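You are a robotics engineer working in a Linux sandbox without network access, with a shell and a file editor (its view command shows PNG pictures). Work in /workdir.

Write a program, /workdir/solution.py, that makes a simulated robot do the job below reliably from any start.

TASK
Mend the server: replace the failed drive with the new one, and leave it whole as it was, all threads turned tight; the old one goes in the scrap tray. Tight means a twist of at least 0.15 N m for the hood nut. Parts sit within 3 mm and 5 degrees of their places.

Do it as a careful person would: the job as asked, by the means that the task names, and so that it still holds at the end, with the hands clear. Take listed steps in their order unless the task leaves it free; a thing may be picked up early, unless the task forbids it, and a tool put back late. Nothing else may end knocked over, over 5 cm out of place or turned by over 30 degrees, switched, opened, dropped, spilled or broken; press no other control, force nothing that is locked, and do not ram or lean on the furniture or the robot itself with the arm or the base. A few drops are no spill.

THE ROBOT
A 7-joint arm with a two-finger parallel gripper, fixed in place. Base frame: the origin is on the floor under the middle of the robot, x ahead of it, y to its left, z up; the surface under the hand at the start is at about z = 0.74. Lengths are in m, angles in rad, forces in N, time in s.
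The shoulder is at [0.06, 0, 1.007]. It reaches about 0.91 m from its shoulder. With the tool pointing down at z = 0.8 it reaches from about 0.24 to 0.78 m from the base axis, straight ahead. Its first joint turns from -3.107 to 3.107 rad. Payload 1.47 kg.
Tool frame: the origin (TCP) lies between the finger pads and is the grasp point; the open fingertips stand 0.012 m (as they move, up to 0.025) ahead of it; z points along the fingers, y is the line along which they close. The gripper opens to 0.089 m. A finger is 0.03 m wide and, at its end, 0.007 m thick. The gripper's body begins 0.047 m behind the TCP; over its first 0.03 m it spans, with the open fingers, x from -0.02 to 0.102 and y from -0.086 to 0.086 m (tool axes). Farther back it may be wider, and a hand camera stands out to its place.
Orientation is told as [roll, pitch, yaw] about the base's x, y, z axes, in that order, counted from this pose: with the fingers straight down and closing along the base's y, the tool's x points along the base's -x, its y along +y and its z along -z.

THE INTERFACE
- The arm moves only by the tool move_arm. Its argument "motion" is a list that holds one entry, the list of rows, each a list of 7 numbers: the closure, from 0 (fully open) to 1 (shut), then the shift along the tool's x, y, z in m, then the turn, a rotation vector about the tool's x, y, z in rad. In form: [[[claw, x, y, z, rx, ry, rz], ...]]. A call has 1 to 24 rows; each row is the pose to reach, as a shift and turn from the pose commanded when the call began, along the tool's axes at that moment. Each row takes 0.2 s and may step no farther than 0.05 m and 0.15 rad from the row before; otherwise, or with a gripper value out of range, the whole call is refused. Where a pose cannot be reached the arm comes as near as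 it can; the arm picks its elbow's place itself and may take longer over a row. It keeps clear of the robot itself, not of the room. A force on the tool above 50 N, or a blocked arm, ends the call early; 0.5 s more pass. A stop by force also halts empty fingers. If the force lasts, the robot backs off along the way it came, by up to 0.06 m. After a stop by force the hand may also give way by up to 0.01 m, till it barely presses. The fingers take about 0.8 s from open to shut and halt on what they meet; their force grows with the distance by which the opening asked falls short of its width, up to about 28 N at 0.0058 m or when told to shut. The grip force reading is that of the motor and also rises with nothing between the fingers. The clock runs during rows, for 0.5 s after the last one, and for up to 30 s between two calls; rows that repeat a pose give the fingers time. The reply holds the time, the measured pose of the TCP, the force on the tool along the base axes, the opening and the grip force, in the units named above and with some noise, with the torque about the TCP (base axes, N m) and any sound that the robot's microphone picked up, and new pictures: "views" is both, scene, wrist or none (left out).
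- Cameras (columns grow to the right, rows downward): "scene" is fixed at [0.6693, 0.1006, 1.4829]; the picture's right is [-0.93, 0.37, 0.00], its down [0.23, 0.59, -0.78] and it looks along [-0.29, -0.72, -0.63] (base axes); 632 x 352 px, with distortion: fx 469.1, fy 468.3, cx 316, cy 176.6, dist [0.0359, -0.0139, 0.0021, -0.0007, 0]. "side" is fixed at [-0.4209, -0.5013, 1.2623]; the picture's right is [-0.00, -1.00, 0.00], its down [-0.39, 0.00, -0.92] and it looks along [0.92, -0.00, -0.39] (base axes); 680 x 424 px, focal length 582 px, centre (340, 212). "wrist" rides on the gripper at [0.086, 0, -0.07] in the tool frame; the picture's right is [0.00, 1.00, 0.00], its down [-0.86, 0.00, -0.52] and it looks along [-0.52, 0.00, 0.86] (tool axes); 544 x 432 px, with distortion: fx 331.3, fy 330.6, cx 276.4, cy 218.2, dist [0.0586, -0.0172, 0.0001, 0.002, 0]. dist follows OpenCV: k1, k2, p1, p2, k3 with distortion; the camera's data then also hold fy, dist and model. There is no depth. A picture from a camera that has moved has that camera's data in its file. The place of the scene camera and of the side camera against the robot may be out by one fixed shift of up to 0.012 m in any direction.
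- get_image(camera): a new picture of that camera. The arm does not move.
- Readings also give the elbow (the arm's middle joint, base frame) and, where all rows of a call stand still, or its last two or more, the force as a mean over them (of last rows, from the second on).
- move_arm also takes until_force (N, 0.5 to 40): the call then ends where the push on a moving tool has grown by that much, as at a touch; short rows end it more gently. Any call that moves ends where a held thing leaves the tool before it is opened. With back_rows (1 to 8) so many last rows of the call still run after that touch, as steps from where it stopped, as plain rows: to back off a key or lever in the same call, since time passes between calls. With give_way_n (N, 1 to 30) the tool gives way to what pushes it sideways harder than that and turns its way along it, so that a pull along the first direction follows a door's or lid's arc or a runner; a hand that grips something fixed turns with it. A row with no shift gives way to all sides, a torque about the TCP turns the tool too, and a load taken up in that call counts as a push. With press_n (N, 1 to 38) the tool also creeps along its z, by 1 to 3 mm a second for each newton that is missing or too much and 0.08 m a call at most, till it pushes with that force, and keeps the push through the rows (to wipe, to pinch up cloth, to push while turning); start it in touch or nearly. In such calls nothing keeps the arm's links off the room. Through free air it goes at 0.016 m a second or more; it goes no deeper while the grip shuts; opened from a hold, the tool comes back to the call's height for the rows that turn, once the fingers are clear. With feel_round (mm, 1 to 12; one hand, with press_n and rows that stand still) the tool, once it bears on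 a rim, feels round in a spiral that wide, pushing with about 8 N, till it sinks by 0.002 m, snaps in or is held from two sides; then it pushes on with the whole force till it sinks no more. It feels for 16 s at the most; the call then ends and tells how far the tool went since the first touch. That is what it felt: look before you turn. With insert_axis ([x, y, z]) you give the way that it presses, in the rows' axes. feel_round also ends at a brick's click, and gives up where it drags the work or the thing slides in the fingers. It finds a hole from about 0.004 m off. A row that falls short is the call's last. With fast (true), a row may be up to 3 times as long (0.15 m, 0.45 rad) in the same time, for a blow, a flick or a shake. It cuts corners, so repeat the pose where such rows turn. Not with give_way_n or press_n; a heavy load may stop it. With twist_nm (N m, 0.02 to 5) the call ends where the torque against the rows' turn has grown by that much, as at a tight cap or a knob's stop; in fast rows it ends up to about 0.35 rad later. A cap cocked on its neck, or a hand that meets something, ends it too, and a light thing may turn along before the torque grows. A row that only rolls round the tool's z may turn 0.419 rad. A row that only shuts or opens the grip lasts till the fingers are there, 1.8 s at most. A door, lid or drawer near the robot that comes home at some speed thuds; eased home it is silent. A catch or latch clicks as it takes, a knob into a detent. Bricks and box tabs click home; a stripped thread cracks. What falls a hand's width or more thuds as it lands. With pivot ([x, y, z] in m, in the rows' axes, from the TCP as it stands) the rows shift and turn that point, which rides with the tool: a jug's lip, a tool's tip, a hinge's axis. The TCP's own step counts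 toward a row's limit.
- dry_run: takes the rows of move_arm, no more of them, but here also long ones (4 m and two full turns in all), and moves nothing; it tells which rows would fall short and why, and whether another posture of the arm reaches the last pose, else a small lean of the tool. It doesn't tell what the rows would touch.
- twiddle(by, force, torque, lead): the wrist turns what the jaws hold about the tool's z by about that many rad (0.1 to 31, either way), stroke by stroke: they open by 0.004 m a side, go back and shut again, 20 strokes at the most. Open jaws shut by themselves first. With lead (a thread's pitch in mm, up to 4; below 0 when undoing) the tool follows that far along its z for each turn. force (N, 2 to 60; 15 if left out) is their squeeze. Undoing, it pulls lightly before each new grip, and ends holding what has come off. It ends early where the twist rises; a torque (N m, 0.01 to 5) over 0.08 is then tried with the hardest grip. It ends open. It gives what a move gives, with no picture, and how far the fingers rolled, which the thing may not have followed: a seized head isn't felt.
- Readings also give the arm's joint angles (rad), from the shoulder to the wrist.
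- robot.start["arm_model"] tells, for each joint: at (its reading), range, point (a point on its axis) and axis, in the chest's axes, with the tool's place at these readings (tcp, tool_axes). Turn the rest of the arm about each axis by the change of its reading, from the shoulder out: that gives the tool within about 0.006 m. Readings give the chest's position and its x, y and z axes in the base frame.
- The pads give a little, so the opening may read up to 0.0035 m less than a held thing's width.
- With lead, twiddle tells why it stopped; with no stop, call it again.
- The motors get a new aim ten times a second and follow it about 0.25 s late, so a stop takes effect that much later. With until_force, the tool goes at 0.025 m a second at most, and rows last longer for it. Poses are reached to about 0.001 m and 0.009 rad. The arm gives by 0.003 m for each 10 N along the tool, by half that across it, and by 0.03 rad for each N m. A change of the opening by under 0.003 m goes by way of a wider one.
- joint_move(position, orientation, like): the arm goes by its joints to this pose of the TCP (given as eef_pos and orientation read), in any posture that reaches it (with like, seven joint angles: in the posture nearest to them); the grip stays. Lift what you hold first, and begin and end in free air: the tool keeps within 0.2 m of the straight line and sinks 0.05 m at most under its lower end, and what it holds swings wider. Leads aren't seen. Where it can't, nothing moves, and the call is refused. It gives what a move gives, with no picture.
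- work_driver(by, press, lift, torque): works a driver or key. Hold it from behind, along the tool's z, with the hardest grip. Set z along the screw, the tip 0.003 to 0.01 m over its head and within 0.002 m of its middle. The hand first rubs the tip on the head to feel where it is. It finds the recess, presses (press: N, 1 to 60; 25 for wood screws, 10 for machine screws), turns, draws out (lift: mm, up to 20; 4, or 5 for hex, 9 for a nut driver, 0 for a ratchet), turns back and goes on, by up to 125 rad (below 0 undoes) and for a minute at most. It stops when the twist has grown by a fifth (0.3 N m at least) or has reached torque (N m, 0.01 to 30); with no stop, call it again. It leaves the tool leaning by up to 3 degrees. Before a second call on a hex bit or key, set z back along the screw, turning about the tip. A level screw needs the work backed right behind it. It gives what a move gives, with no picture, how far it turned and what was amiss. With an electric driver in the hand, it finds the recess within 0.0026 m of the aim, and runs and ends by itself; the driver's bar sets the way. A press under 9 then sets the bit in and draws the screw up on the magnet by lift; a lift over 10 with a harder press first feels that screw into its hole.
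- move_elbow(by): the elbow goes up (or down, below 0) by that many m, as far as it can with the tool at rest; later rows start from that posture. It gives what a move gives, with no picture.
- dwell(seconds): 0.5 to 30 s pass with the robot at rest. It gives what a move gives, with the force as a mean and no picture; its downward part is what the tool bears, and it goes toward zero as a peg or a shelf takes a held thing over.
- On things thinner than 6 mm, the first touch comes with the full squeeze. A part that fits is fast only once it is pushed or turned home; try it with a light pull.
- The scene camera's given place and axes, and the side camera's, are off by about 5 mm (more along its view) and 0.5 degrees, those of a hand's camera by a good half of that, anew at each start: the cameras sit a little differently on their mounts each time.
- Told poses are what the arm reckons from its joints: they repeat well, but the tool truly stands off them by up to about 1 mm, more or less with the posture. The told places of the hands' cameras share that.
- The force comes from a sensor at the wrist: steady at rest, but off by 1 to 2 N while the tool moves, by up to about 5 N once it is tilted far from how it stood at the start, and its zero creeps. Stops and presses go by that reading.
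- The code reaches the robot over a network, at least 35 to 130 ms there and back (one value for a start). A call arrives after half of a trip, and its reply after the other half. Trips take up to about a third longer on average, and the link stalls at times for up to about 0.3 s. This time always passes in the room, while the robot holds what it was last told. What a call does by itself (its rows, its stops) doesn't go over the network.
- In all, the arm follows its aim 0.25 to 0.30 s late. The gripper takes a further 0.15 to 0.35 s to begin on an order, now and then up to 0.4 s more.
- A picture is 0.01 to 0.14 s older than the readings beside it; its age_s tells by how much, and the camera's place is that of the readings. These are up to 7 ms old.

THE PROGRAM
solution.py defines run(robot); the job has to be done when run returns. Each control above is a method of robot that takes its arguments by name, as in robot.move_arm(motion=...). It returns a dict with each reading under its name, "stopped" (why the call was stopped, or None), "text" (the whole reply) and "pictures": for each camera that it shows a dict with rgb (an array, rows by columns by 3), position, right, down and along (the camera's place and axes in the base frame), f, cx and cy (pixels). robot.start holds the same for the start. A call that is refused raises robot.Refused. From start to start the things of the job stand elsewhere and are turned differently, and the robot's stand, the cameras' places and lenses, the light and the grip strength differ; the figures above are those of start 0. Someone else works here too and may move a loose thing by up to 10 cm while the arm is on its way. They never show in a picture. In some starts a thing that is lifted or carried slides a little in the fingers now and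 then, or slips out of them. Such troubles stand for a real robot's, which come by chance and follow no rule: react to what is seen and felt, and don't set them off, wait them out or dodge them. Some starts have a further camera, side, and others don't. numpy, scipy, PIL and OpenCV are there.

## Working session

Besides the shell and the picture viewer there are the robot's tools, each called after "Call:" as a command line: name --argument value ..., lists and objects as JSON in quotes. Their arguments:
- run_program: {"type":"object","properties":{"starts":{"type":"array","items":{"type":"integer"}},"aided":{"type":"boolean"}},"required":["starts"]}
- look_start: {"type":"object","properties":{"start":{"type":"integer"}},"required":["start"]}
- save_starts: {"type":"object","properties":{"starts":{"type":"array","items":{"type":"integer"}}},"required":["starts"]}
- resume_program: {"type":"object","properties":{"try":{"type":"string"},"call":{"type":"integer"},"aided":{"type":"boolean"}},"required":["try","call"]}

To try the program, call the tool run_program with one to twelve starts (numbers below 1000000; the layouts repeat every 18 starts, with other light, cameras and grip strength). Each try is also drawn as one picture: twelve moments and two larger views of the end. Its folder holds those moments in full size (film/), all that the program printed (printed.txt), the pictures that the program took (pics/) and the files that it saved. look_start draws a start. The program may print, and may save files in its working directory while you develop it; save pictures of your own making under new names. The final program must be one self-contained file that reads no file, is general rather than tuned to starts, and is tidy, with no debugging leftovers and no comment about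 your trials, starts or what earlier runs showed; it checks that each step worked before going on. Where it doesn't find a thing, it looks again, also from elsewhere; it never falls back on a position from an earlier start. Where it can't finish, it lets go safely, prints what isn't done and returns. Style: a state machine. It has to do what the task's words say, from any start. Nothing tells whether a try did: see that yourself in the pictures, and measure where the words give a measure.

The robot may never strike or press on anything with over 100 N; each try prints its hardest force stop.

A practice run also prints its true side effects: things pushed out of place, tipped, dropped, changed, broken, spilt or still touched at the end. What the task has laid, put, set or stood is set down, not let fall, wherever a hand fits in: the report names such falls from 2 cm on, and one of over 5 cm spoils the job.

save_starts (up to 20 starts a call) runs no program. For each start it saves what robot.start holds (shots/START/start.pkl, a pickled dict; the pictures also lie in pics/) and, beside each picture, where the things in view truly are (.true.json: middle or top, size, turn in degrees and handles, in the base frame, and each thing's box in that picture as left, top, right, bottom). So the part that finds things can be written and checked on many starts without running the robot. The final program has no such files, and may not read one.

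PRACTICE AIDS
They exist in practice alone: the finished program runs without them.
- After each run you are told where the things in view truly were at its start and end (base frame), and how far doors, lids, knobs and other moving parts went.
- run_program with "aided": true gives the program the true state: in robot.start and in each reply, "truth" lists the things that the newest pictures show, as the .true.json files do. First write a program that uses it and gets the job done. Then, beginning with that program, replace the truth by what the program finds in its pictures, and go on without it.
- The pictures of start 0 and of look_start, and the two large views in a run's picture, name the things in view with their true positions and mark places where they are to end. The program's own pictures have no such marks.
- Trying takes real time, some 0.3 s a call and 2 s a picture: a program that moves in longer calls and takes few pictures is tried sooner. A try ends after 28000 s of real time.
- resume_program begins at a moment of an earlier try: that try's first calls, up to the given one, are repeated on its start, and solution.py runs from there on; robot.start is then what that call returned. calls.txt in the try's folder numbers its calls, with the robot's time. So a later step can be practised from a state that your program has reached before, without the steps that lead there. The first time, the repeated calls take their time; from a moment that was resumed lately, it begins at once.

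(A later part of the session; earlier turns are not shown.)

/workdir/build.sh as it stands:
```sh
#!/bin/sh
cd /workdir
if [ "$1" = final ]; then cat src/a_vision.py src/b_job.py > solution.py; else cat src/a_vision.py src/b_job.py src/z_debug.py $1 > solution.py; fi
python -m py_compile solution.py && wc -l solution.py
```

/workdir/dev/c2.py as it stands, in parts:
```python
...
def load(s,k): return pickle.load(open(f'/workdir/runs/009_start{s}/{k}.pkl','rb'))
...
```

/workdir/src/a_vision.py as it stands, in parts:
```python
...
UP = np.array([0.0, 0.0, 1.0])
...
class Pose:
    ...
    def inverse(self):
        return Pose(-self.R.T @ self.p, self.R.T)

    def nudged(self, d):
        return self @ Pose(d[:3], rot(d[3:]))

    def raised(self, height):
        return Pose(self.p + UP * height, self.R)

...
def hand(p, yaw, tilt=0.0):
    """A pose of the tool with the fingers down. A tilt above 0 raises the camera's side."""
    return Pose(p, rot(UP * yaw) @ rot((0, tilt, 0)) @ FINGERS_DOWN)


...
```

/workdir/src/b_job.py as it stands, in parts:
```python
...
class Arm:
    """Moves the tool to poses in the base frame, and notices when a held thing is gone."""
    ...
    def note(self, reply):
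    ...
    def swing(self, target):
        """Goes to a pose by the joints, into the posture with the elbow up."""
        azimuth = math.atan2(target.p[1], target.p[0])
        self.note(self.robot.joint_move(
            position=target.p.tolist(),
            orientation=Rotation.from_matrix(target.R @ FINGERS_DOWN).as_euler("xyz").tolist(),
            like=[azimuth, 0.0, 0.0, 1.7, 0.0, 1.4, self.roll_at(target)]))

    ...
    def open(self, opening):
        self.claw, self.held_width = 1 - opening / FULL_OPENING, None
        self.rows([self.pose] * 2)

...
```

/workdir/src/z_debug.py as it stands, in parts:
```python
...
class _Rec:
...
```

```bash
cd /workdir && cut -c1-230 runs/011_start1/log.txt | tail -n +171; python - <<'E'
import pickle
R=pickle.load(open('runs/011_start1/rec.pkl','rb'))
print(R[0][2].keys()); print(R[0][2]['arm_model'])
for n in (3,34,122,20): print(R[n][2]['text']); print(list(R[n][2].keys())); print()
E
```

```text
132 move 4  400.8 [0.4028, -0.4759, 1.0167] [0.003, 0.349, 2.362] F [0.0, 0.3, 0.3] w 0.03 J7 -0.126 
133 PIC None
   see open server 0.94 [0.2, -0.2, 0.0, 0.0, 0.0, -0.0] other 0.16 
== fetch_hood
134 move 8  403.8 [0.533, -0.2933, 0.9925] [-0.003, 0.452, 2.349] F [-0.2, 0.5, 0.4] w 0.03 J7 0.407 
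135 PIC None
   see hood 1.00 [-219.7, -19.2, -100.1, 0.0, -0.0, 0.0] other 0.95 
136 move 2  406.6 [0.5328, -0.2938, 0.9928] [-0.003, 0.452, 2.349] F [-0.16, 0.6, 0.63] w 0.0307 J7 0.405 
137 move 15  410.3 [0.5857, -0.3397, 0.955] [0.0, 0.0, 0.787] F [0.2, -0.4, 0.3] w 0.0307 J7 1.99 
138 move 3  411.6 [0.5848, -0.3404, 0.886] [0.0, 0.0, 0.789] F [0.1, -0.4, 0.1] w 0.0307 J7 2.019 
139 PIC None
   see hood 1.00 [-219.9, -19.1, -99.9, -0.0, -0.1, -0.0] other 0.23 
140 move 2  413.0 [0.5856, -0.3405, 0.8818] [0.0, 0.0, 0.789] F [0.1, -0.3, 0.1] w 0.0312 J7 2.021 
141 move 13 {'until_force': 4} 416.4 [0.5848, -0.3396, 0.8245] [0.0, 0.0, 0.78] F [-0.1, -0.5, 0.2] w 0.0312 J7 2.049 
142 move 2 {'until_force': 4} 417.5 [0.5867, -0.3401, 0.8209] [-0.002, 0.0, 0.789] F [-0.2, -0.2, 0.3] w 0.0307 J7 2.042 
143 move 2 {'until_force': 4} 418.6 [0.585, -0.34, 0.8172] [0.004, 0.002, 0.784] F [0.0, -0.6, 0.0] w 0.0312 J7 2.047 
144 move 2 {'until_force': 4} 419.8 [0.5858, -0.3406, 0.8165] [0.002, 0.002, 0.784] F [-0.1, -0.4, -0.1] w 0.0307 J7 2.058 
145 PIC None
   see hood 0.86 [-220.1, -19.2, -99.8, 0.0, -0.1, -0.0] other 0.72 
146 move 2  421.8 [0.5858, -0.3406, 0.8166] [0.002, 0.002, 0.784] F [-0.13, -0.41, 0.26] w 0.0139 J7 2.059 
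147 move 13  425.1 [0.5851, -0.34, 0.9931] [0.004, 0.002, 0.784] F [-0.1, -0.5, -2.2] w 0.0139 J7 1.972 
== fit_hood
148 move 8  427.5 [0.4434, -0.5105, 0.9934] [-0.007, 0.004, 0.783] F [0.1, -0.4, -2.5] w 0.0139 J7 1.614 
149 move 2  428.6 [0.4448, -0.5088, 0.977] [0.005, -0.003, 0.785] F [-0.1, -0.4, -2.2] w 0.0139 J7 1.616 
150 PIC None
   see hood 0.72 [-1.6, 0.2, 60.7, -0.1, 0.1, 0.0] other 0.46 tool [3.6, 0.2, 26.8]
151 move 8 {'until_force': 4} 431.1 [0.4426, -0.51, 0.9429] [0.005, -0.003, 0.785] F [0.0, -0.3, -2.3] w 0.0139 J7 1.621 
152 move 2 {'until_force': 4} 432.2 [0.4438, -0.5102, 0.9391] [0.005, -0.003, 0.785] F [-0.3, -0.5, -2.3] w 0.0139 J7 1.623 
153 move 2 {'until_force': 4} 433.3 [0.4436, -0.5099, 0.9367] [0.002, 0.005, 0.785] F [-0.1, -0.4, -2.3] w 0.0139 J7 1.628 
154 move 2 {'until_force': 4} 434.4 [0.4437, -0.5092, 0.9348] [0.006, -0.004, 0.786] F [0.1, -0.4, -2.1] w 0.0139 J7 1.625 
155 move 14 {'until_force': 5} 437.6 [0.4438, -0.5095, 0.9166] [0.006, -0.002, 0.786] F [-0.2, -0.4, -1.4] w 0.0139 J7 1.63 stopped in row 13: FORCE
156 move 5 {'until_force': 5} 438.9 [0.4434, -0.5096, 0.9165] [0.004, -0.002, 0.786] F [0.2, -0.4, -1.6] w 0.0139 J7 1.627 stopped in row 3: FORCE
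157 PIC None
   see hood 0.70 [-0.0, -0.2, 0.2, -0.0, -0.0, 0.0] other 0.35 tool [3.6, 0.2, 26.8]
158 move 2  440.9 [0.4435, -0.5097, 0.9166] [0.006, -0.002, 0.786] F [0.04, -0.28, -0.44] w 0.0295 J7 1.628 
159 move 3  442.2 [0.4434, -0.5095, 0.9544] [0.004, -0.002, 0.786] F [0.0, -0.7, 0.2] w 0.0295 J7 1.611 
160 PIC None
   see hood 0.86 [0.2, 0.5, 0.2, -0.0, -0.1, -0.1] other 0.67 
== fetch_nut
161 move 15  446.2 [0.428, -0.2334, 0.9677] [-0.003, 0.452, 2.352] F [-0.1, 0.2, 0.3] w 0.0295 J7 0.066 
162 PIC None
   see nut 1.00 [-189.7, -133.9, -124.0, 0.0, 0.0, -0.0] other 0.35 
163 move 2  448.0 [0.4283, -0.2333, 0.9675] [-0.004, 0.452, 2.356] F [-0.12, 0.31, 0.34] w 0.0415 J7 0.061 
164 move 5  449.7 [0.4802, -0.2824, 0.9542] [0.005, 0.0, 2.36] F [0.1, -0.4, 0.1] w 0.0415 J7 0.281 
165 move 5  451.4 [0.4798, -0.2829, 0.8441] [0.002, 0.002, 2.351] F [0.0, -0.5, 0.3] w 0.0415 J7 0.394 
166 PIC None
   see nut 0.96 [-189.9, -134.0, -124.0, 0.0, 0.0, -0.0] other 0.15 
167 move 2  452.7 [0.48, -0.284, 0.84] [-0.007, -0.002, 2.36] F [0.0, -0.7, 0.4] w 0.0415 J7 0.382 
168 move 13 {'until_force': 4} 456.0 [0.4806, -0.2823, 0.7824] [0.0, 0.0, 2.354] F [-0.1, -0.4, 0.5] w 0.0415 J7 0.463 
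169 move 2 {'until_force': 4} 457.1 [0.48, -0.2836, 0.7789] [0.0, 0.0, 2.354] F [0.1, -0.4, 0.1] w 0.0415 J7 0.464 
170 move 2 {'until_force': 4} 458.1 [0.4802, -0.2828, 0.7753] [0.0, 0.0, 2.354] F [-0.2, -0.7, 0.1] w 0.0415 J7 0.471 
171 move 2 {'until_force': 4} 459.2 [0.4802, -0.2828, 0.774] [0.0, 0.0, 2.363] F [0.0, -0.5, 0.2] w 0.0415 J7 0.463 
172 PIC None
   see nut 0.98 [-189.9, -134.1, -124.0, 0.0, 0.0, -0.0] other 0.14 
173 move 2  461.2 [0.4802, -0.2829, 0.7741] [0.0, 0.0, 2.363] F [-0.12, -0.43, 0.22] w 0.0248 J7 0.463 
174 move 14  464.6 [0.4802, -0.2829, 0.955] [0.0, 0.0, 2.363] F [0.1, -0.4, 0.0] w 0.0244 J7 0.271 
== start_nut
175 move 10  467.3 [0.3977, -0.5545, 0.9885] [0.002, 0.0, 2.358] F [-0.1, -0.6, -0.3] w 0.0244 J7 -0.105 
176 PIC None
   see nut 0.88 [60.6, -0.5, 84.5, -0.1, -0.2, -0.4] other 0.11 tool [-0.0, 0.2, 14.5]
177 PIC None
   see stud 1.00 [59.9, 0.3, 12.8, 0.0, 0.0, 0.0] other 0.86 tool [0.9, -0.8, 86.2]
178 move 10 {'until_force': 4} 470.4 [0.3992, -0.5544, 0.9453] [0.0, 0.0, 2.358] F [0.1, -0.4, 0.1] w 0.0244 J7 -0.079 
179 move 2 {'until_force': 4} 471.5 [0.398, -0.554, 0.9407] [0.0, 0.0, 2.356] F [0.1, -0.5, -0.1] w 0.0244 J7 -0.077 
180 move 2 {'until_force': 4} 472.6 [0.3992, -0.5544, 0.938] [0.0, 0.0, 2.358] F [0.1, -0.5, 0.1] w 0.0244 J7 -0.077 
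181 move 2 {'until_force': 4} 473.7 [0.399, -0.5556, 0.937] [0.0, 0.0, 2.358] F [0.0, -0.3, 0.0] w 0.0244 J7 -0.077 
182 move 9 {'until_force': 4} 475.7 [0.3984, -0.5545, 0.929] [0.0, -0.002, 2.358] F [0.1, 0.1, 0.1] w 0.0244 J7 -0.075 stopped in row 7: FORCE
183 move 5 {'until_force': 4} 477.1 [0.3986, -0.5547, 0.9269] [0.0, 0.0, 2.358] F [-0.4, 0.5, 0.4] w 0.0244 J7 -0.075 stopped in row 4: FORCE
184 move 4 {'until_force': 4} 478.4 [0.3985, -0.5543, 0.9243] [-0.002, -0.007, 2.358] F [-1.4, 2.3, -1.7] w 0.0244 J7 -0.077 stopped in row 3: FORCE
185 move 3 {'until_force': 4} 479.8 [0.3985, -0.5543, 0.9243] [-0.002, -0.005, 2.358] F [0.0, 0.1, -0.1] w 0.0244 J7 -0.077 stopped in row 3: FORCE
186 PIC None
   see nut 0.96 [59.9, -0.0, 23.9, -0.4, 0.0, -0.3] other 0.12 tool [0.1, 0.2, 10.9]
== tighten_nut
187 twid 0 {'by': 31, 'lead': 1, 'force': 20, 'torque': 0.25} 544.0 [0.3991, -0.5547, 0.9206] [0.002, -0.009, -0.613] F [0.0, -0.37, -0.02] w 0.0376 J7 2.519 fingers rolled: 18.675; strokes: 7
188 move 2  545.1 [0.3979, -0.5545, 0.9195] [0.0, 0.0, -0.613] F [0.1, -0.4, 0.0] w 0.0376 J7 2.52 
189 twid 0 {'by': 31, 'lead': 1, 'force': 20, 'torque': 0.25} 607.1 [0.3986, -0.5547, 0.9176] [0.012, -0.005, -0.965] F [0.18, -0.43, -0.51] w 0.0376 J7 2.82 fingers rolled: 16.057; strokes: 6
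190 move 21  612.1 [0.399, -0.554, 0.9183] [0.007, -0.003, 1.893] F [0.0, -0.7, 0.0] w 0.0376 J7 0.143 
191 move 21  617.0 [0.3984, -0.555, 0.9187] [0.003, -0.004, -1.538] F [0.3, -0.6, -0.4] w 0.0376 J7 -2.552 
192 move 5  618.7 [0.399, -0.5554, 0.9195] [0.0, 0.003, -0.965] F [0.3, -0.6, 0.1] w 0.0376 J7 -3.061 
193 twid 0 {'by': 31, 'lead': 1, 'force': 20, 'torque': 0.25} 635.9 [0.3992, -0.5546, 0.9195] [0.0, 0.0, 2.943] F [0.37, -0.14, -0.11] w 0.0376 J7 -0.84 fingers rolled: 3.229; strokes: 3; stopped: the twist at the wrist rose to th
194 move 2  637.3 [0.3992, -0.5546, 0.9195] [0.0, 0.0, 2.943] F [0.1, -0.34, -0.05] w 0.0415 J7 -0.84 
195 move 3  638.6 [0.3987, -0.5544, 0.9546] [0.0, 0.0, 2.943] F [0.0, -0.3, -0.2] w 0.0415 J7 -0.838 
196 move 6  640.5 [0.3985, -0.555, 0.9685] [-0.002, 0.002, 2.354] F [0.1, -0.3, -0.1] w 0.0415 J7 -0.281 
197 PIC None
   see nut 0.93 [59.9, 0.3, 17.9, 0.0, 0.0, 0.0] other 0.00 
== withdraw
198 move 2  642.1 [0.3985, -0.555, 0.9684] [-0.002, 0.002, 2.354] F [0.1, -0.42, -0.13] w 0.0569 J7 -0.281 
199 move 4  643.7 [0.3986, -0.5549, 1.0396] [-0.002, 0.002, 2.354] F [0.0, -0.5, -0.3] w 0.0569 J7 -0.272 
dict_keys(['stopped', 'text', 't', 'eef_pos', 'orientation', 'force', 'moment', 'opening', 'gripper_force', 'joint angles', 'elbow', 'chest position', 'chest axes', 'truth', 'pictures', 'arm_model'])
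{'at': [-1.66958, -0.31468, -0.00017, 1.98304, -0.00017, 1.47376, 1.47201], 'range': [[-3.05433, 3.05433], [-2.02458, 2.05949], [-3.05433, 3.05433], [-0.05236, 3.15905], [-3.05433, 3.05433], [-1.65806, 3.10669], [-3.05433, 3.05433]], 'point': [[0.06, 0.0, 0.0], [0.06, 0.0, 0.0], [0.0689, 0.0902, 0.2786], [0.064, 0.0406, 0.2949], [0.0296, -0.3062, 0.3386], [0.0296, -0.3062, 0.3386], [0.0221, -0.3817, 0.2416]], 'axis': [[0.0, 0.0, 1.0], [0.9951, -0.0985, 0.0], [0.0305, 0.3079, 0.9509], [0.9951, -0.0988, 0.0001], [-0.0983, -0.9904, -0.0974], [0.9951, -0.0988, 0.0], [0.0, 0.0005, -1.0]], 'slides': [False, False, False, False, False, False, False], 'tcp': [0.0221, -0.3817, 0.0918], 'tool_axes': [[-1.0, 0.0002, 0.0], [0.0002, 1.0, 0.0005], [0.0, 0.0005, -1.0]]}
t: 9.2
eef_pos: [0.3926, -0.4622, 1.0927]
orientation: [-0.002, 0.452, 2.353]
force: [0.1, 0.6, 0.4]
moment: [-0.07, 0.04, -0.02]
opening: 0.0888
gripper_force: 0.1
joint angles: [-1.114, -0.028, 0.14, 1.874, 0.115, 0.853, -0.243]
elbow: [0.0861, -0.0361, 1.301]
joints allow a turn about the tool's z of: [3.316, -2.793]
chest position: [-0.0001, -0.0001, 1.007]
chest axes: [[1.0, 0.0, 0.0], [0.0, 1.0, 0.0], [0.0, 0.0, 1.0]]
['stopped', 'text', 't', 'eef_pos', 'orientation', 'force', 'moment', 'opening', 'gripper_force', 'joint angles', 'elbow', "joints allow a turn about the tool's z of", 'chest position', 'chest axes', 'truth', 'pictures']

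t: 240.0
eef_pos: [0.4796, -0.2824, 0.7746]
orientation: [-0.002, -0.003, 2.36]
force: [-0.3, -0.3, 0.5]
moment: [0.05, -0.04, 0.0]
opening: 0.0248
gripper_force: 27.7
joint angles: [-1.065, 0.469, 0.482, 2.087, -0.342, 0.663, 0.429]
elbow: [0.1659, -0.1401, 1.2469]
joints allow a turn about the tool's z of: [3.491, -4.014]
chest position: [-0.0001, -0.0001, 1.007]
chest axes: [[1.0, 0.0, 0.0], [0.0, 1.0, 0.0], [0.0, 0.0, 1.0]]
stopped in row 8: the force on the tool changed by as much as was asked; the commanded pose now lies on the row's line, as far along as the tool got
['stopped', 'text', 't', 'eef_pos', 'orientation', 'force', 'moment', 'opening', 'gripper_force', 'joint angles', 'elbow', "joints allow a turn about the tool's z of", 'chest position', 'chest axes', 'stopped in row 8', 'truth', 'pictures']

t: 383.8
eef_pos: [0.4365, -0.5043, 0.8939]
orientation: [-0.002, 0.349, 2.349]
force: [0.0, -0.6, -1.5]
moment: [0.01, 0.03, 0.02]
opening: 0.01
gripper_force: 27.7
joint angles: [-1.511, 0.475, 0.63, 1.854, -0.386, 0.576, 0.099]
elbow: [0.1009, -0.1699, 1.2477]
joints allow a turn about the tool's z of: [3.84, -3.491]
chest position: [-0.0001, -0.0001, 1.007]
chest axes: [[1.0, 0.0, 0.0], [0.0, 1.0, 0.0001], [0.0, -0.0001, 1.0]]
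heard: snap
stopped in row 13: the force on the tool changed by as much as was asked; the commanded pose now lies on the row's line, as far along as the tool got
['stopped', 'text', 't', 'eef_pos', 'orientation', 'force', 'moment', 'opening', 'gripper_force', 'joint angles', 'elbow', "joints allow a turn about the tool's z of", 'chest position', 'chest axes', 'heard', 'stopped in row 13', 'truth', 'pictures']

t: 100.2
eef_pos: [0.3983, -0.5543, 0.9194]
orientation: [0.011, 0.002, -1.307]
force: [0.1, -0.3, 0.1]
mean force: [0.14, -0.33, 0.0]
moment: [0.03, 0.0, 0.0]
opening: 0.0379
gripper_force: 0.0
joint angles: [-1.178, 0.684, 0.234, 1.225, -0.143, 1.246, -2.786]
elbow: [0.157, -0.2029, 1.2019]
chest position: [-0.0001, -0.0001, 1.007]
chest axes: [[1.0, 0.0, 0.0], [0.0, 1.0, 0.0], [0.0, 0.0, 1.0]]
fingers rolled: -15.184
strokes: 6
['stopped', 'text', 't', 'eef_pos', 'orientation', 'force', 'mean force', 'moment', 'opening', 'gripper_force', 'joint angles', 'elbow', 'chest position', 'chest axes', 'fingers rolled', 'strokes', 'truth', 'pictures']
```

```bash
cd /workdir && python - <<'E'
import pickle,numpy as np
for s in (1,2,7):
    R=pickle.load(open(f'runs/011_start{s}/rec.pkl','rb'))
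    last=None; print('start',s)
    for n,(name,kw,r) in enumerate(R):
        if 'joint angles' not in r: continue
        j=np.array(r['joint angles'])
        if last is None or np.abs(j-last)[[0,1,2]].max()>0.2:
            print(n,name[:4],np.round(r['eef_pos'],2),np.round(j,2).tolist(),'elbow z',r['elbow'][2]); last=j
        if s==2 and n>130: break
        if s==7 and n>70: break
E
```

```text
start 1
0 star [ 0.02 -0.38  1.1 ] [-1.67, -0.31, 0.0, 1.98, 0.0, 1.47, 1.47] elbow z 1.3021
1 join [ 0.39 -0.46  1.17] [-1.13, -0.03, 0.17, 1.65, 0.05, 1.08, -0.11] elbow z 1.301
5 move [ 0.41 -0.48  1.  ] [-1.09, 0.42, 0.19, 1.4, -0.08, 1.33, -1.67] elbow z 1.2541
7 move [ 0.4  -0.55  0.98] [-0.99, 0.67, -0.05, 1.06, 0.03, 1.41, -0.24] elbow z 1.2039
9 move [ 0.41 -0.48  1.  ] [-0.7, 0.42, -0.3, 1.41, 0.12, 1.33, 1.35] elbow z 1.2551
12 move [ 0.4  -0.55  0.99] [-1.0, 0.68, -0.03, 1.03, 0.02, 1.44, -0.25] elbow z 1.2029
20 twid [ 0.4  -0.55  0.92] [-1.18, 0.68, 0.23, 1.23, -0.14, 1.25, -2.79] elbow z 1.2019
27 move [ 0.42 -0.26  1.01] [-0.99, -0.4, 0.34, 2.45, 0.28, 0.68, -0.29] elbow z 1.2959
30 move [ 0.48 -0.28  0.95] [-1.15, 0.16, 0.59, 1.91, -0.1, 1.1, 0.26] elbow z 1.289
33 move [ 0.48 -0.28  0.79] [-1.07, 0.44, 0.49, 2.09, -0.33, 0.69, 0.44] elbow z 1.252
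38 move [ 0.48 -0.28  0.95] [-1.11, 0.15, 0.55, 1.92, -0.09, 1.1, 0.26] elbow z 1.2903
40 move [ 0.53 -0.29  1.01] [-1.08, -0.05, 0.55, 2.12, -0.15, 0.62, 0.36] elbow z 1.302
43 move [ 0.44 -0.51  0.99] [-1.12, 0.64, 0.32, 1.13, -0.2, 1.41, 1.53] elbow z 1.2131
53 move [ 0.58 -0.34  0.99] [-0.85, 0.57, 0.41, 1.22, -0.21, 1.39, 1.89] elbow z 1.2271
63 move [ 0.2  -0.66  0.98] [-1.87, 0.48, 0.55, 1.59, 0.03, 0.76, -0.66] elbow z 1.246
65 move [ 0.4  -0.47  1.02] [-1.54, 0.14, 0.61, 1.87, -0.04, 0.81, -0.14] elbow z 1.2909
68 move [ 0.45 -0.51  0.96] [-1.13, 0.69, 0.62, 1.28, -0.9, 1.46, -1.2] elbow z 1.207
78 move [ 0.16 -0.62  1.06] [-2.3, 0.21, 0.8, 1.84, 0.63, 0.7, -1.23] elbow z 1.2861
80 move [ 0.14 -0.62  0.85] [-2.31, 0.67, 0.91, 2.02, 0.93, 0.14, -1.79] elbow z 1.2171
85 move [ 0.14 -0.62  0.79] [-2.33, 0.88, 0.95, 1.99, 0.92, 0.01, -1.93] elbow z 1.1709
89 move [ 0.12 -0.6   0.87] [-2.48, 0.58, 1.01, 2.12, 0.94, 0.2, -1.81] elbow z 1.2371
91 move [ 0.12 -0.6   0.95] [-2.53, 0.32, 1.01, 2.1, 0.92, 0.42, -1.62] elbow z 1.2761
92 move [ 0.25 -0.6   1.07] [-1.94, 0.29, 0.71, 1.59, 0.03, 0.93, -0.52] elbow z 1.2761
95 move [ 0.34 -0.65  0.95] [-1.59, 0.71, 0.58, 1.29, -0.28, 0.92, -0.29] elbow z 1.201
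107 move [ 0.28 -0.55  1.06] [-1.87, 0.16, 0.69, 1.73, 0.04, 0.97, -0.43] elbow z 1.289
109 move [ 0.4  -0.47  1.06] [-1.66, 0.13, 0.74, 1.78, -0.04, 0.92, -0.14] elbow z 1.2931
114 move [ 0.44 -0.5   1.02] [-1.6, 0.35, 0.77, 1.67, -0.26, 0.88, 0.01] elbow z 1.2689
126 move [ 0.44 -0.51  0.95] [-1.3, 0.69, 0.58, 1.2, -0.36, 1.35, 0.05] elbow z 1.2051
132 move [ 0.4  -0.48  1.02] [-1.65, 0.16, 0.72, 1.87, -0.07, 0.81, -0.13] elbow z 1.29
134 move [ 0.53 -0.29  0.99] [-1.39, -0.0, 0.86, 2.13, -0.2, 0.58, 0.41] elbow z 1.3
137 move [ 0.59 -0.34  0.96] [-1.01, 0.65, 0.65, 1.3, -0.39, 1.32, 1.99] elbow z 1.2161
148 move [ 0.44 -0.51  0.99] [-1.29, 0.68, 0.61, 1.11, -0.38, 1.45, 1.61] elbow z 1.2082
161 move [ 0.43 -0.23  0.97] [-1.11, -0.45, 0.58, 2.58, 0.26, 0.52, 0.07] elbow z 1.2901
164 move [ 0.48 -0.28  0.95] [-1.22, 0.17, 0.67, 1.92, -0.12, 1.1, 0.28] elbow z 1.2891
168 move [ 0.48 -0.28  0.78] [-1.13, 0.47, 0.55, 2.08, -0.38, 0.69, 0.46] elbow z 1.248
174 move [ 0.48 -0.28  0.96] [-1.22, 0.17, 0.67, 1.92, -0.12, 1.1, 0.27] elbow z 1.2889
175 move [ 0.4  -0.55  0.99] [-1.28, 0.71, 0.45, 1.02, -0.29, 1.46, -0.1] elbow z 1.1979
187 twid [ 0.4  -0.55  0.92] [-0.65, 0.75, -0.6, 1.21, 0.42, 1.29, 2.52] elbow z 1.1921
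190 move [ 0.4  -0.55  0.92] [-0.86, 0.7, -0.26, 1.21, 0.16, 1.26, 0.14] elbow z 1.199
191 move [ 0.4  -0.56  0.92] [-1.17, 0.68, 0.22, 1.23, -0.15, 1.24, -2.55] elbow z 1.202
193 twid [ 0.4  -0.55  0.92] [-0.99, 0.68, -0.04, 1.22, 0.03, 1.25, -0.84] elbow z 1.2021
start 2
0 star [ 0.41 -0.29  1.11] [-0.47, -0.07, -0.22, 1.72, -0.02, 1.49, 2.46] elbow z 1.303
1 join [ 0.26 -0.36  1.17] [-1.06, -0.53, -0.04, 2.1, 0.04, 1.12, -0.14] elbow z 1.286
5 move [ 0.26 -0.41  1.  ] [-0.71, -0.08, -0.39, 2.03, -0.04, 1.19, -1.86] elbow z 1.303
7 move [ 0.25 -0.48  0.98] [-0.75, 0.18, -0.48, 1.81, 0.09, 1.18, -0.47] elbow z 1.287
9 move [ 0.26 -0.41  1.  ] [-0.63, -0.09, -0.47, 2.04, -0.05, 1.18, 1.28] elbow z 1.3032
12 move [ 0.26 -0.48  0.99] [-0.73, 0.19, -0.49, 1.78, 0.1, 1.2, -0.47] elbow z 1.2859
20 twid [ 0.26 -0.48  0.92] [-0.96, 0.23, -0.24, 1.9, 0.06, 1.03, -2.7] elbow z 1.2809
27 move [ 0.29 -0.16  1.01] [-1.38, -1.4, 0.55, 2.82, 0.74, 1.28, -0.45] elbow z 1.0988
29 move [ 0.34 -0.21  0.96] [-1.78, -0.74, 0.95, 2.42, 0.62, 1.27, -0.4] elbow z 1.2449
30 move [ 0.34 -0.21  0.82] [-1.96, -0.54, 1.35, 2.61, 0.76, 0.82, -0.42] elbow z 1.2639
32 move [ 0.34 -0.21  0.79] [-2.13, -0.45, 1.58, 2.63, 0.78, 0.67, -0.43] elbow z 1.27
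37 move [ 0.34 -0.21  0.95] [-1.77, -0.72, 0.95, 2.42, 0.6, 1.25, -0.38] elbow z 1.2469
39 move [ 0.39 -0.22  1.01] [-1.59, -0.95, 0.85, 2.54, 0.85, 0.99, -0.42] elbow z 1.205
42 move [ 0.3  -0.44  0.99] [-2.94, -0.68, 1.54, 1.83, 0.69, 1.39, 0.79] elbow z 1.2369
52 move [ 0.44 -0.27  0.99] [-2.38, -0.83, 1.34, 1.92, 0.8, 1.49, 1.14] elbow z 1.213
53 move [ 0.44 -0.27  0.87] [-2.42, -0.92, 1.58, 2.12, 1.0, 1.24, 1.06] elbow z 1.1841
62 move [ 0.06 -0.58  0.98] [-2.62, 0.32, 1.04, 1.91, 0.08, 0.77, -0.9] elbow z 1.2762
64 move [ 0.26 -0.4   1.02] [-2.3, -0.62, 0.96, 2.28, 0.81, 1.06, -0.93] elbow z 1.2641
67 move [ 0.31 -0.43  0.95] [-2.69, -0.36, 1.74, 2.08, -0.2, 0.93, -1.61] elbow z 1.2779
75 move [ 0.31 -0.43  1.06] [-2.5, -0.27, 1.53, 1.86, -0.27, 1.2, -1.65] elbow z 1.2901
77 move [ 0.21 -0.47  1.06] [-3.06, -0.39, 1.6, 1.7, 0.3, 1.42, -1.78] elbow z 1.278
91 move [ 0.18 -0.48  1.05] [-3.05, -0.18, 1.6, 1.81, 0.25, 1.29, -1.64] elbow z 1.295
95 move [-0.   -0.55  1.05] [-2.77, 0.01, 0.85, 2.03, 0.97, 0.94, -1.67] elbow z 1.2997
96 move [-0.   -0.55  0.85] [-2.54, 0.43, 0.73, 2.16, 1.11, 0.52, -2.09] elbow z 1.2571
107 move [-0.03 -0.53  0.95] [-2.59, 0.1, 0.64, 2.17, 1.05, 0.83, -1.91] elbow z 1.294
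108 move [ 0.11 -0.53  1.08] [-2.52, -0.09, 0.88, 1.91, 0.48, 1.02, -1.03] elbow z 1.302
111 move [ 0.2  -0.58  0.95] [-2.17, 0.37, 0.87, 1.86, -0.13, 0.75, -0.52] elbow z 1.2681
123 move [ 0.14 -0.47  1.06] [-2.36, -0.3, 0.77, 2.08, 0.52, 1.08, -1.0] elbow z 1.2981
125 move [ 0.26 -0.41  1.06] [-2.22, -0.56, 0.86, 2.18, 0.68, 1.13, -0.84] elbow z 1.2731
130 move [ 0.3  -0.43  1.02] [-2.32, -0.42, 1.08, 2.17, 0.65, 0.94, -0.76] elbow z 1.285
start 7
0 star [ 0.39 -0.01  1.09] [1.42, -1.01, -0.81, 2.1, -0.68, 1.8, -2.42] elbow z 1.194
1 join [ 0.39 -0.33  1.18] [-0.78, -0.36, -0.02, 1.95, 0.05, 1.11, -0.11] elbow z 1.3
5 move [ 0.41 -0.34  1.01] [-0.58, 0.03, -0.18, 1.9, 0.0, 1.22, -1.55] elbow z 1.2988
15 move [ 0.4  -0.41  0.92] [-0.65, 0.26, -0.26, 1.85, 0.08, 1.04, -0.16] elbow z 1.2769
27 move [ 0.42 -0.22  0.99] [-0.64, -0.32, 0.0, 2.36, 0.27, 0.95, -1.04] elbow z 1.302
29 move [ 0.4  -0.41  0.99] [-0.82, 0.21, -0.07, 1.72, 0.02, 1.21, -0.11] elbow z 1.2831
```

```bash
cd /workdir && cat > tmp/exp_acc.py <<'E'

def run(robot):
    r = _Rec(robot); arm = Arm(r); rng = np.random.default_rng(0)
    def nud(a, b):
        d = a.inverse() @ b; return np.r_[d.p, Rotation.from_matrix(d.R).as_rotvec()]
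    st = {'aim': arm.pose}
    def rows(poses, gain, **o):
        steps = [st['aim'].inverse() @ p for p in poses]
        m = [[0.5, *map(float, (*s.p, *Rotation.from_matrix(s.R).as_rotvec()))] for s in steps]
        arm.note(r.move_arm(motion=[m], **o))
        st['aim'] = arm.pose.nudged(nud(arm.pose, poses[-1]) * (1 - gain))
    def go(t, step, gain, **o):
        s = st['aim']; d = nud(s, t); n = math.ceil(max(np.linalg.norm(d[:3]) / step, np.linalg.norm(d[3:]) / .14, 1))
        rows([s.nudged(d * k / n) for k in range(1, n + 1)] + [t], gain, **o)
    arm.swing(hand((0.4, -0.4, 1.1), 2.356)); st['aim'] = arm.pose
    out = []
    for i in range(48):
        T = hand((0.38 + rng.uniform(-.05, .05), -0.45 + rng.uniform(-.05, .05), 1.02), 2.356 + rng.uniform(-.1, .1), 0.35 * (i // 4 % 2))
        tip = T.inverse()(T.p - UP * 0.13)
        mode = i % 4; gain = (1, .5, .25, .5)[mode]
        go(T.raised(0.03), 0.035, gain)
        err = lambda h: [(arm.pose(q) - T.raised(h)(q))[:2] * 1e3 for q in (np.zeros(3), tip)]
        n = 0
        if mode < 3:
            for h in (0.008, 0.004, 0.001, 0): go(T.raised(h), 0.005, gain, until_force=4)
        else:
            for h in (0.006, 0, 0, 0, 0, 0):
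                go(T.raised(h), 0.005, gain, until_force=4); n += 1
                if h == 0 and np.linalg.norm(err(0)[1]) < 0.6: break
        e0 = err(0)
        if gain == 1: go(arm.pose.raised(-0.005), 0.002, gain, until_force=4)
        else: go(T.raised(-0.005), 0.002, gain, until_force=4)
        out.append((mode, n, *map(np.linalg.norm, e0), *map(np.linalg.norm, err(-0.005))))
    out = np.array(out)
    for m in range(4): print(m, 'rms', np.round(np.sqrt((out[out[:, 0] == m, 1:] ** 2).mean(0)), 2), 'max', np.round(out[out[:, 0] == m, 1:].max(0), 2))
    _pk.dump(_REC, open('rec.pkl', 'wb'))
E
./build.sh tmp/exp_acc.py
```

```text
1051 solution.py
```

Call:
run_program --starts '[1,4]' --aided true

```text
start 1: the program ran to its end; ended at 384 s after 284 calls; force stops 0; side effects: none; picture: runs/012_start1/film.png
truly, at the start (base frame, m): server hood middle [0.441, -0.512, 0.879], turned -135.0 degrees; drive middle [0.349, -0.661, 0.81], turned -135.0 degrees; hood nut middle [0.399, -0.554, 0.899], turned -135.0 degrees; scrap tray top [0.187, -0.668, 0.752], turned -45.0 degrees
truly, at the end (base frame, m): server hood middle [0.441, -0.512, 0.879], turned -135.0 degrees; drive middle [0.349, -0.661, 0.81], turned -135.0 degrees; hood nut middle [0.399, -0.554, 0.899], turned -135.0 degrees; scrap tray top [0.187, -0.668, 0.752], turned -45.0 degrees; server middle [0.441, -0.512, 0.825], turned -135.0 degrees; brown work board middle [0.427, -0.498, 0.761], turned -135.0 degrees; scrap tray middle [0.187, -0.668, 0.762], turned -45.0 degrees
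0 rms [0.   0.71 0.89 0.66 0.84] max [0.   1.26 1.9  1.04 1.54]
1 rms [0.   0.65 0.73 0.45 0.7 ] max [0.   1.15 1.33 0.78 1.2 ]
2 rms [0.   0.4  0.55 0.32 0.61] max [0.   0.73 0.84 0.48 1.24]
3 rms [3.97 0.39 0.52 0.48 0.79] max [6.   0.67 0.8  0.82 1.37]

start 4: the program ran to its end; ended at 362 s after 278 calls; force stops 0; side effects: none; picture: runs/012_start4/film.png
truly, at the start (base frame, m): server hood middle [0.406, -0.406, 0.879], turned -135.0 degrees; drive middle [0.314, -0.554, 0.81], turned -135.0 degrees; hood nut middle [0.363, -0.448, 0.899], turned -135.0 degrees; scrap tray top [0.151, -0.561, 0.752], turned -45.0 degrees; server middle [0.406, -0.406, 0.825], turned -135.0 degrees; brown work board middle [0.392, -0.392, 0.761], turned -135.0 degrees
truly, at the end (base frame, m): server hood middle [0.406, -0.406, 0.879], turned -135.0 degrees; drive middle [0.314, -0.554, 0.81], turned -135.0 degrees; hood nut middle [0.363, -0.448, 0.899], turned -135.0 degrees; scrap tray top [0.151, -0.561, 0.752], turned -45.0 degrees; server middle [0.406, -0.406, 0.825], turned -135.0 degrees; brown work board middle [0.392, -0.392, 0.761], turned -135.0 degrees; leaflet middle [0.543, -0.684, 0.873], turned -129.0 degrees; scrap tray middle [0.151, -0.561, 0.762], turned -45.0 degrees
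0 rms [0.   0.64 0.82 0.66 0.78] max [0.   0.96 1.69 1.17 1.58]
1 rms [0.   0.49 0.77 0.32 0.6 ] max [0.   0.75 1.63 0.61 0.9 ]
2 rms [0.   0.36 0.71 0.26 0.46] max [0.   0.81 1.22 0.36 0.74]
3 rms [3.4  0.45 0.57 0.43 0.66] max [6.   0.97 1.23 0.78 0.99]
```

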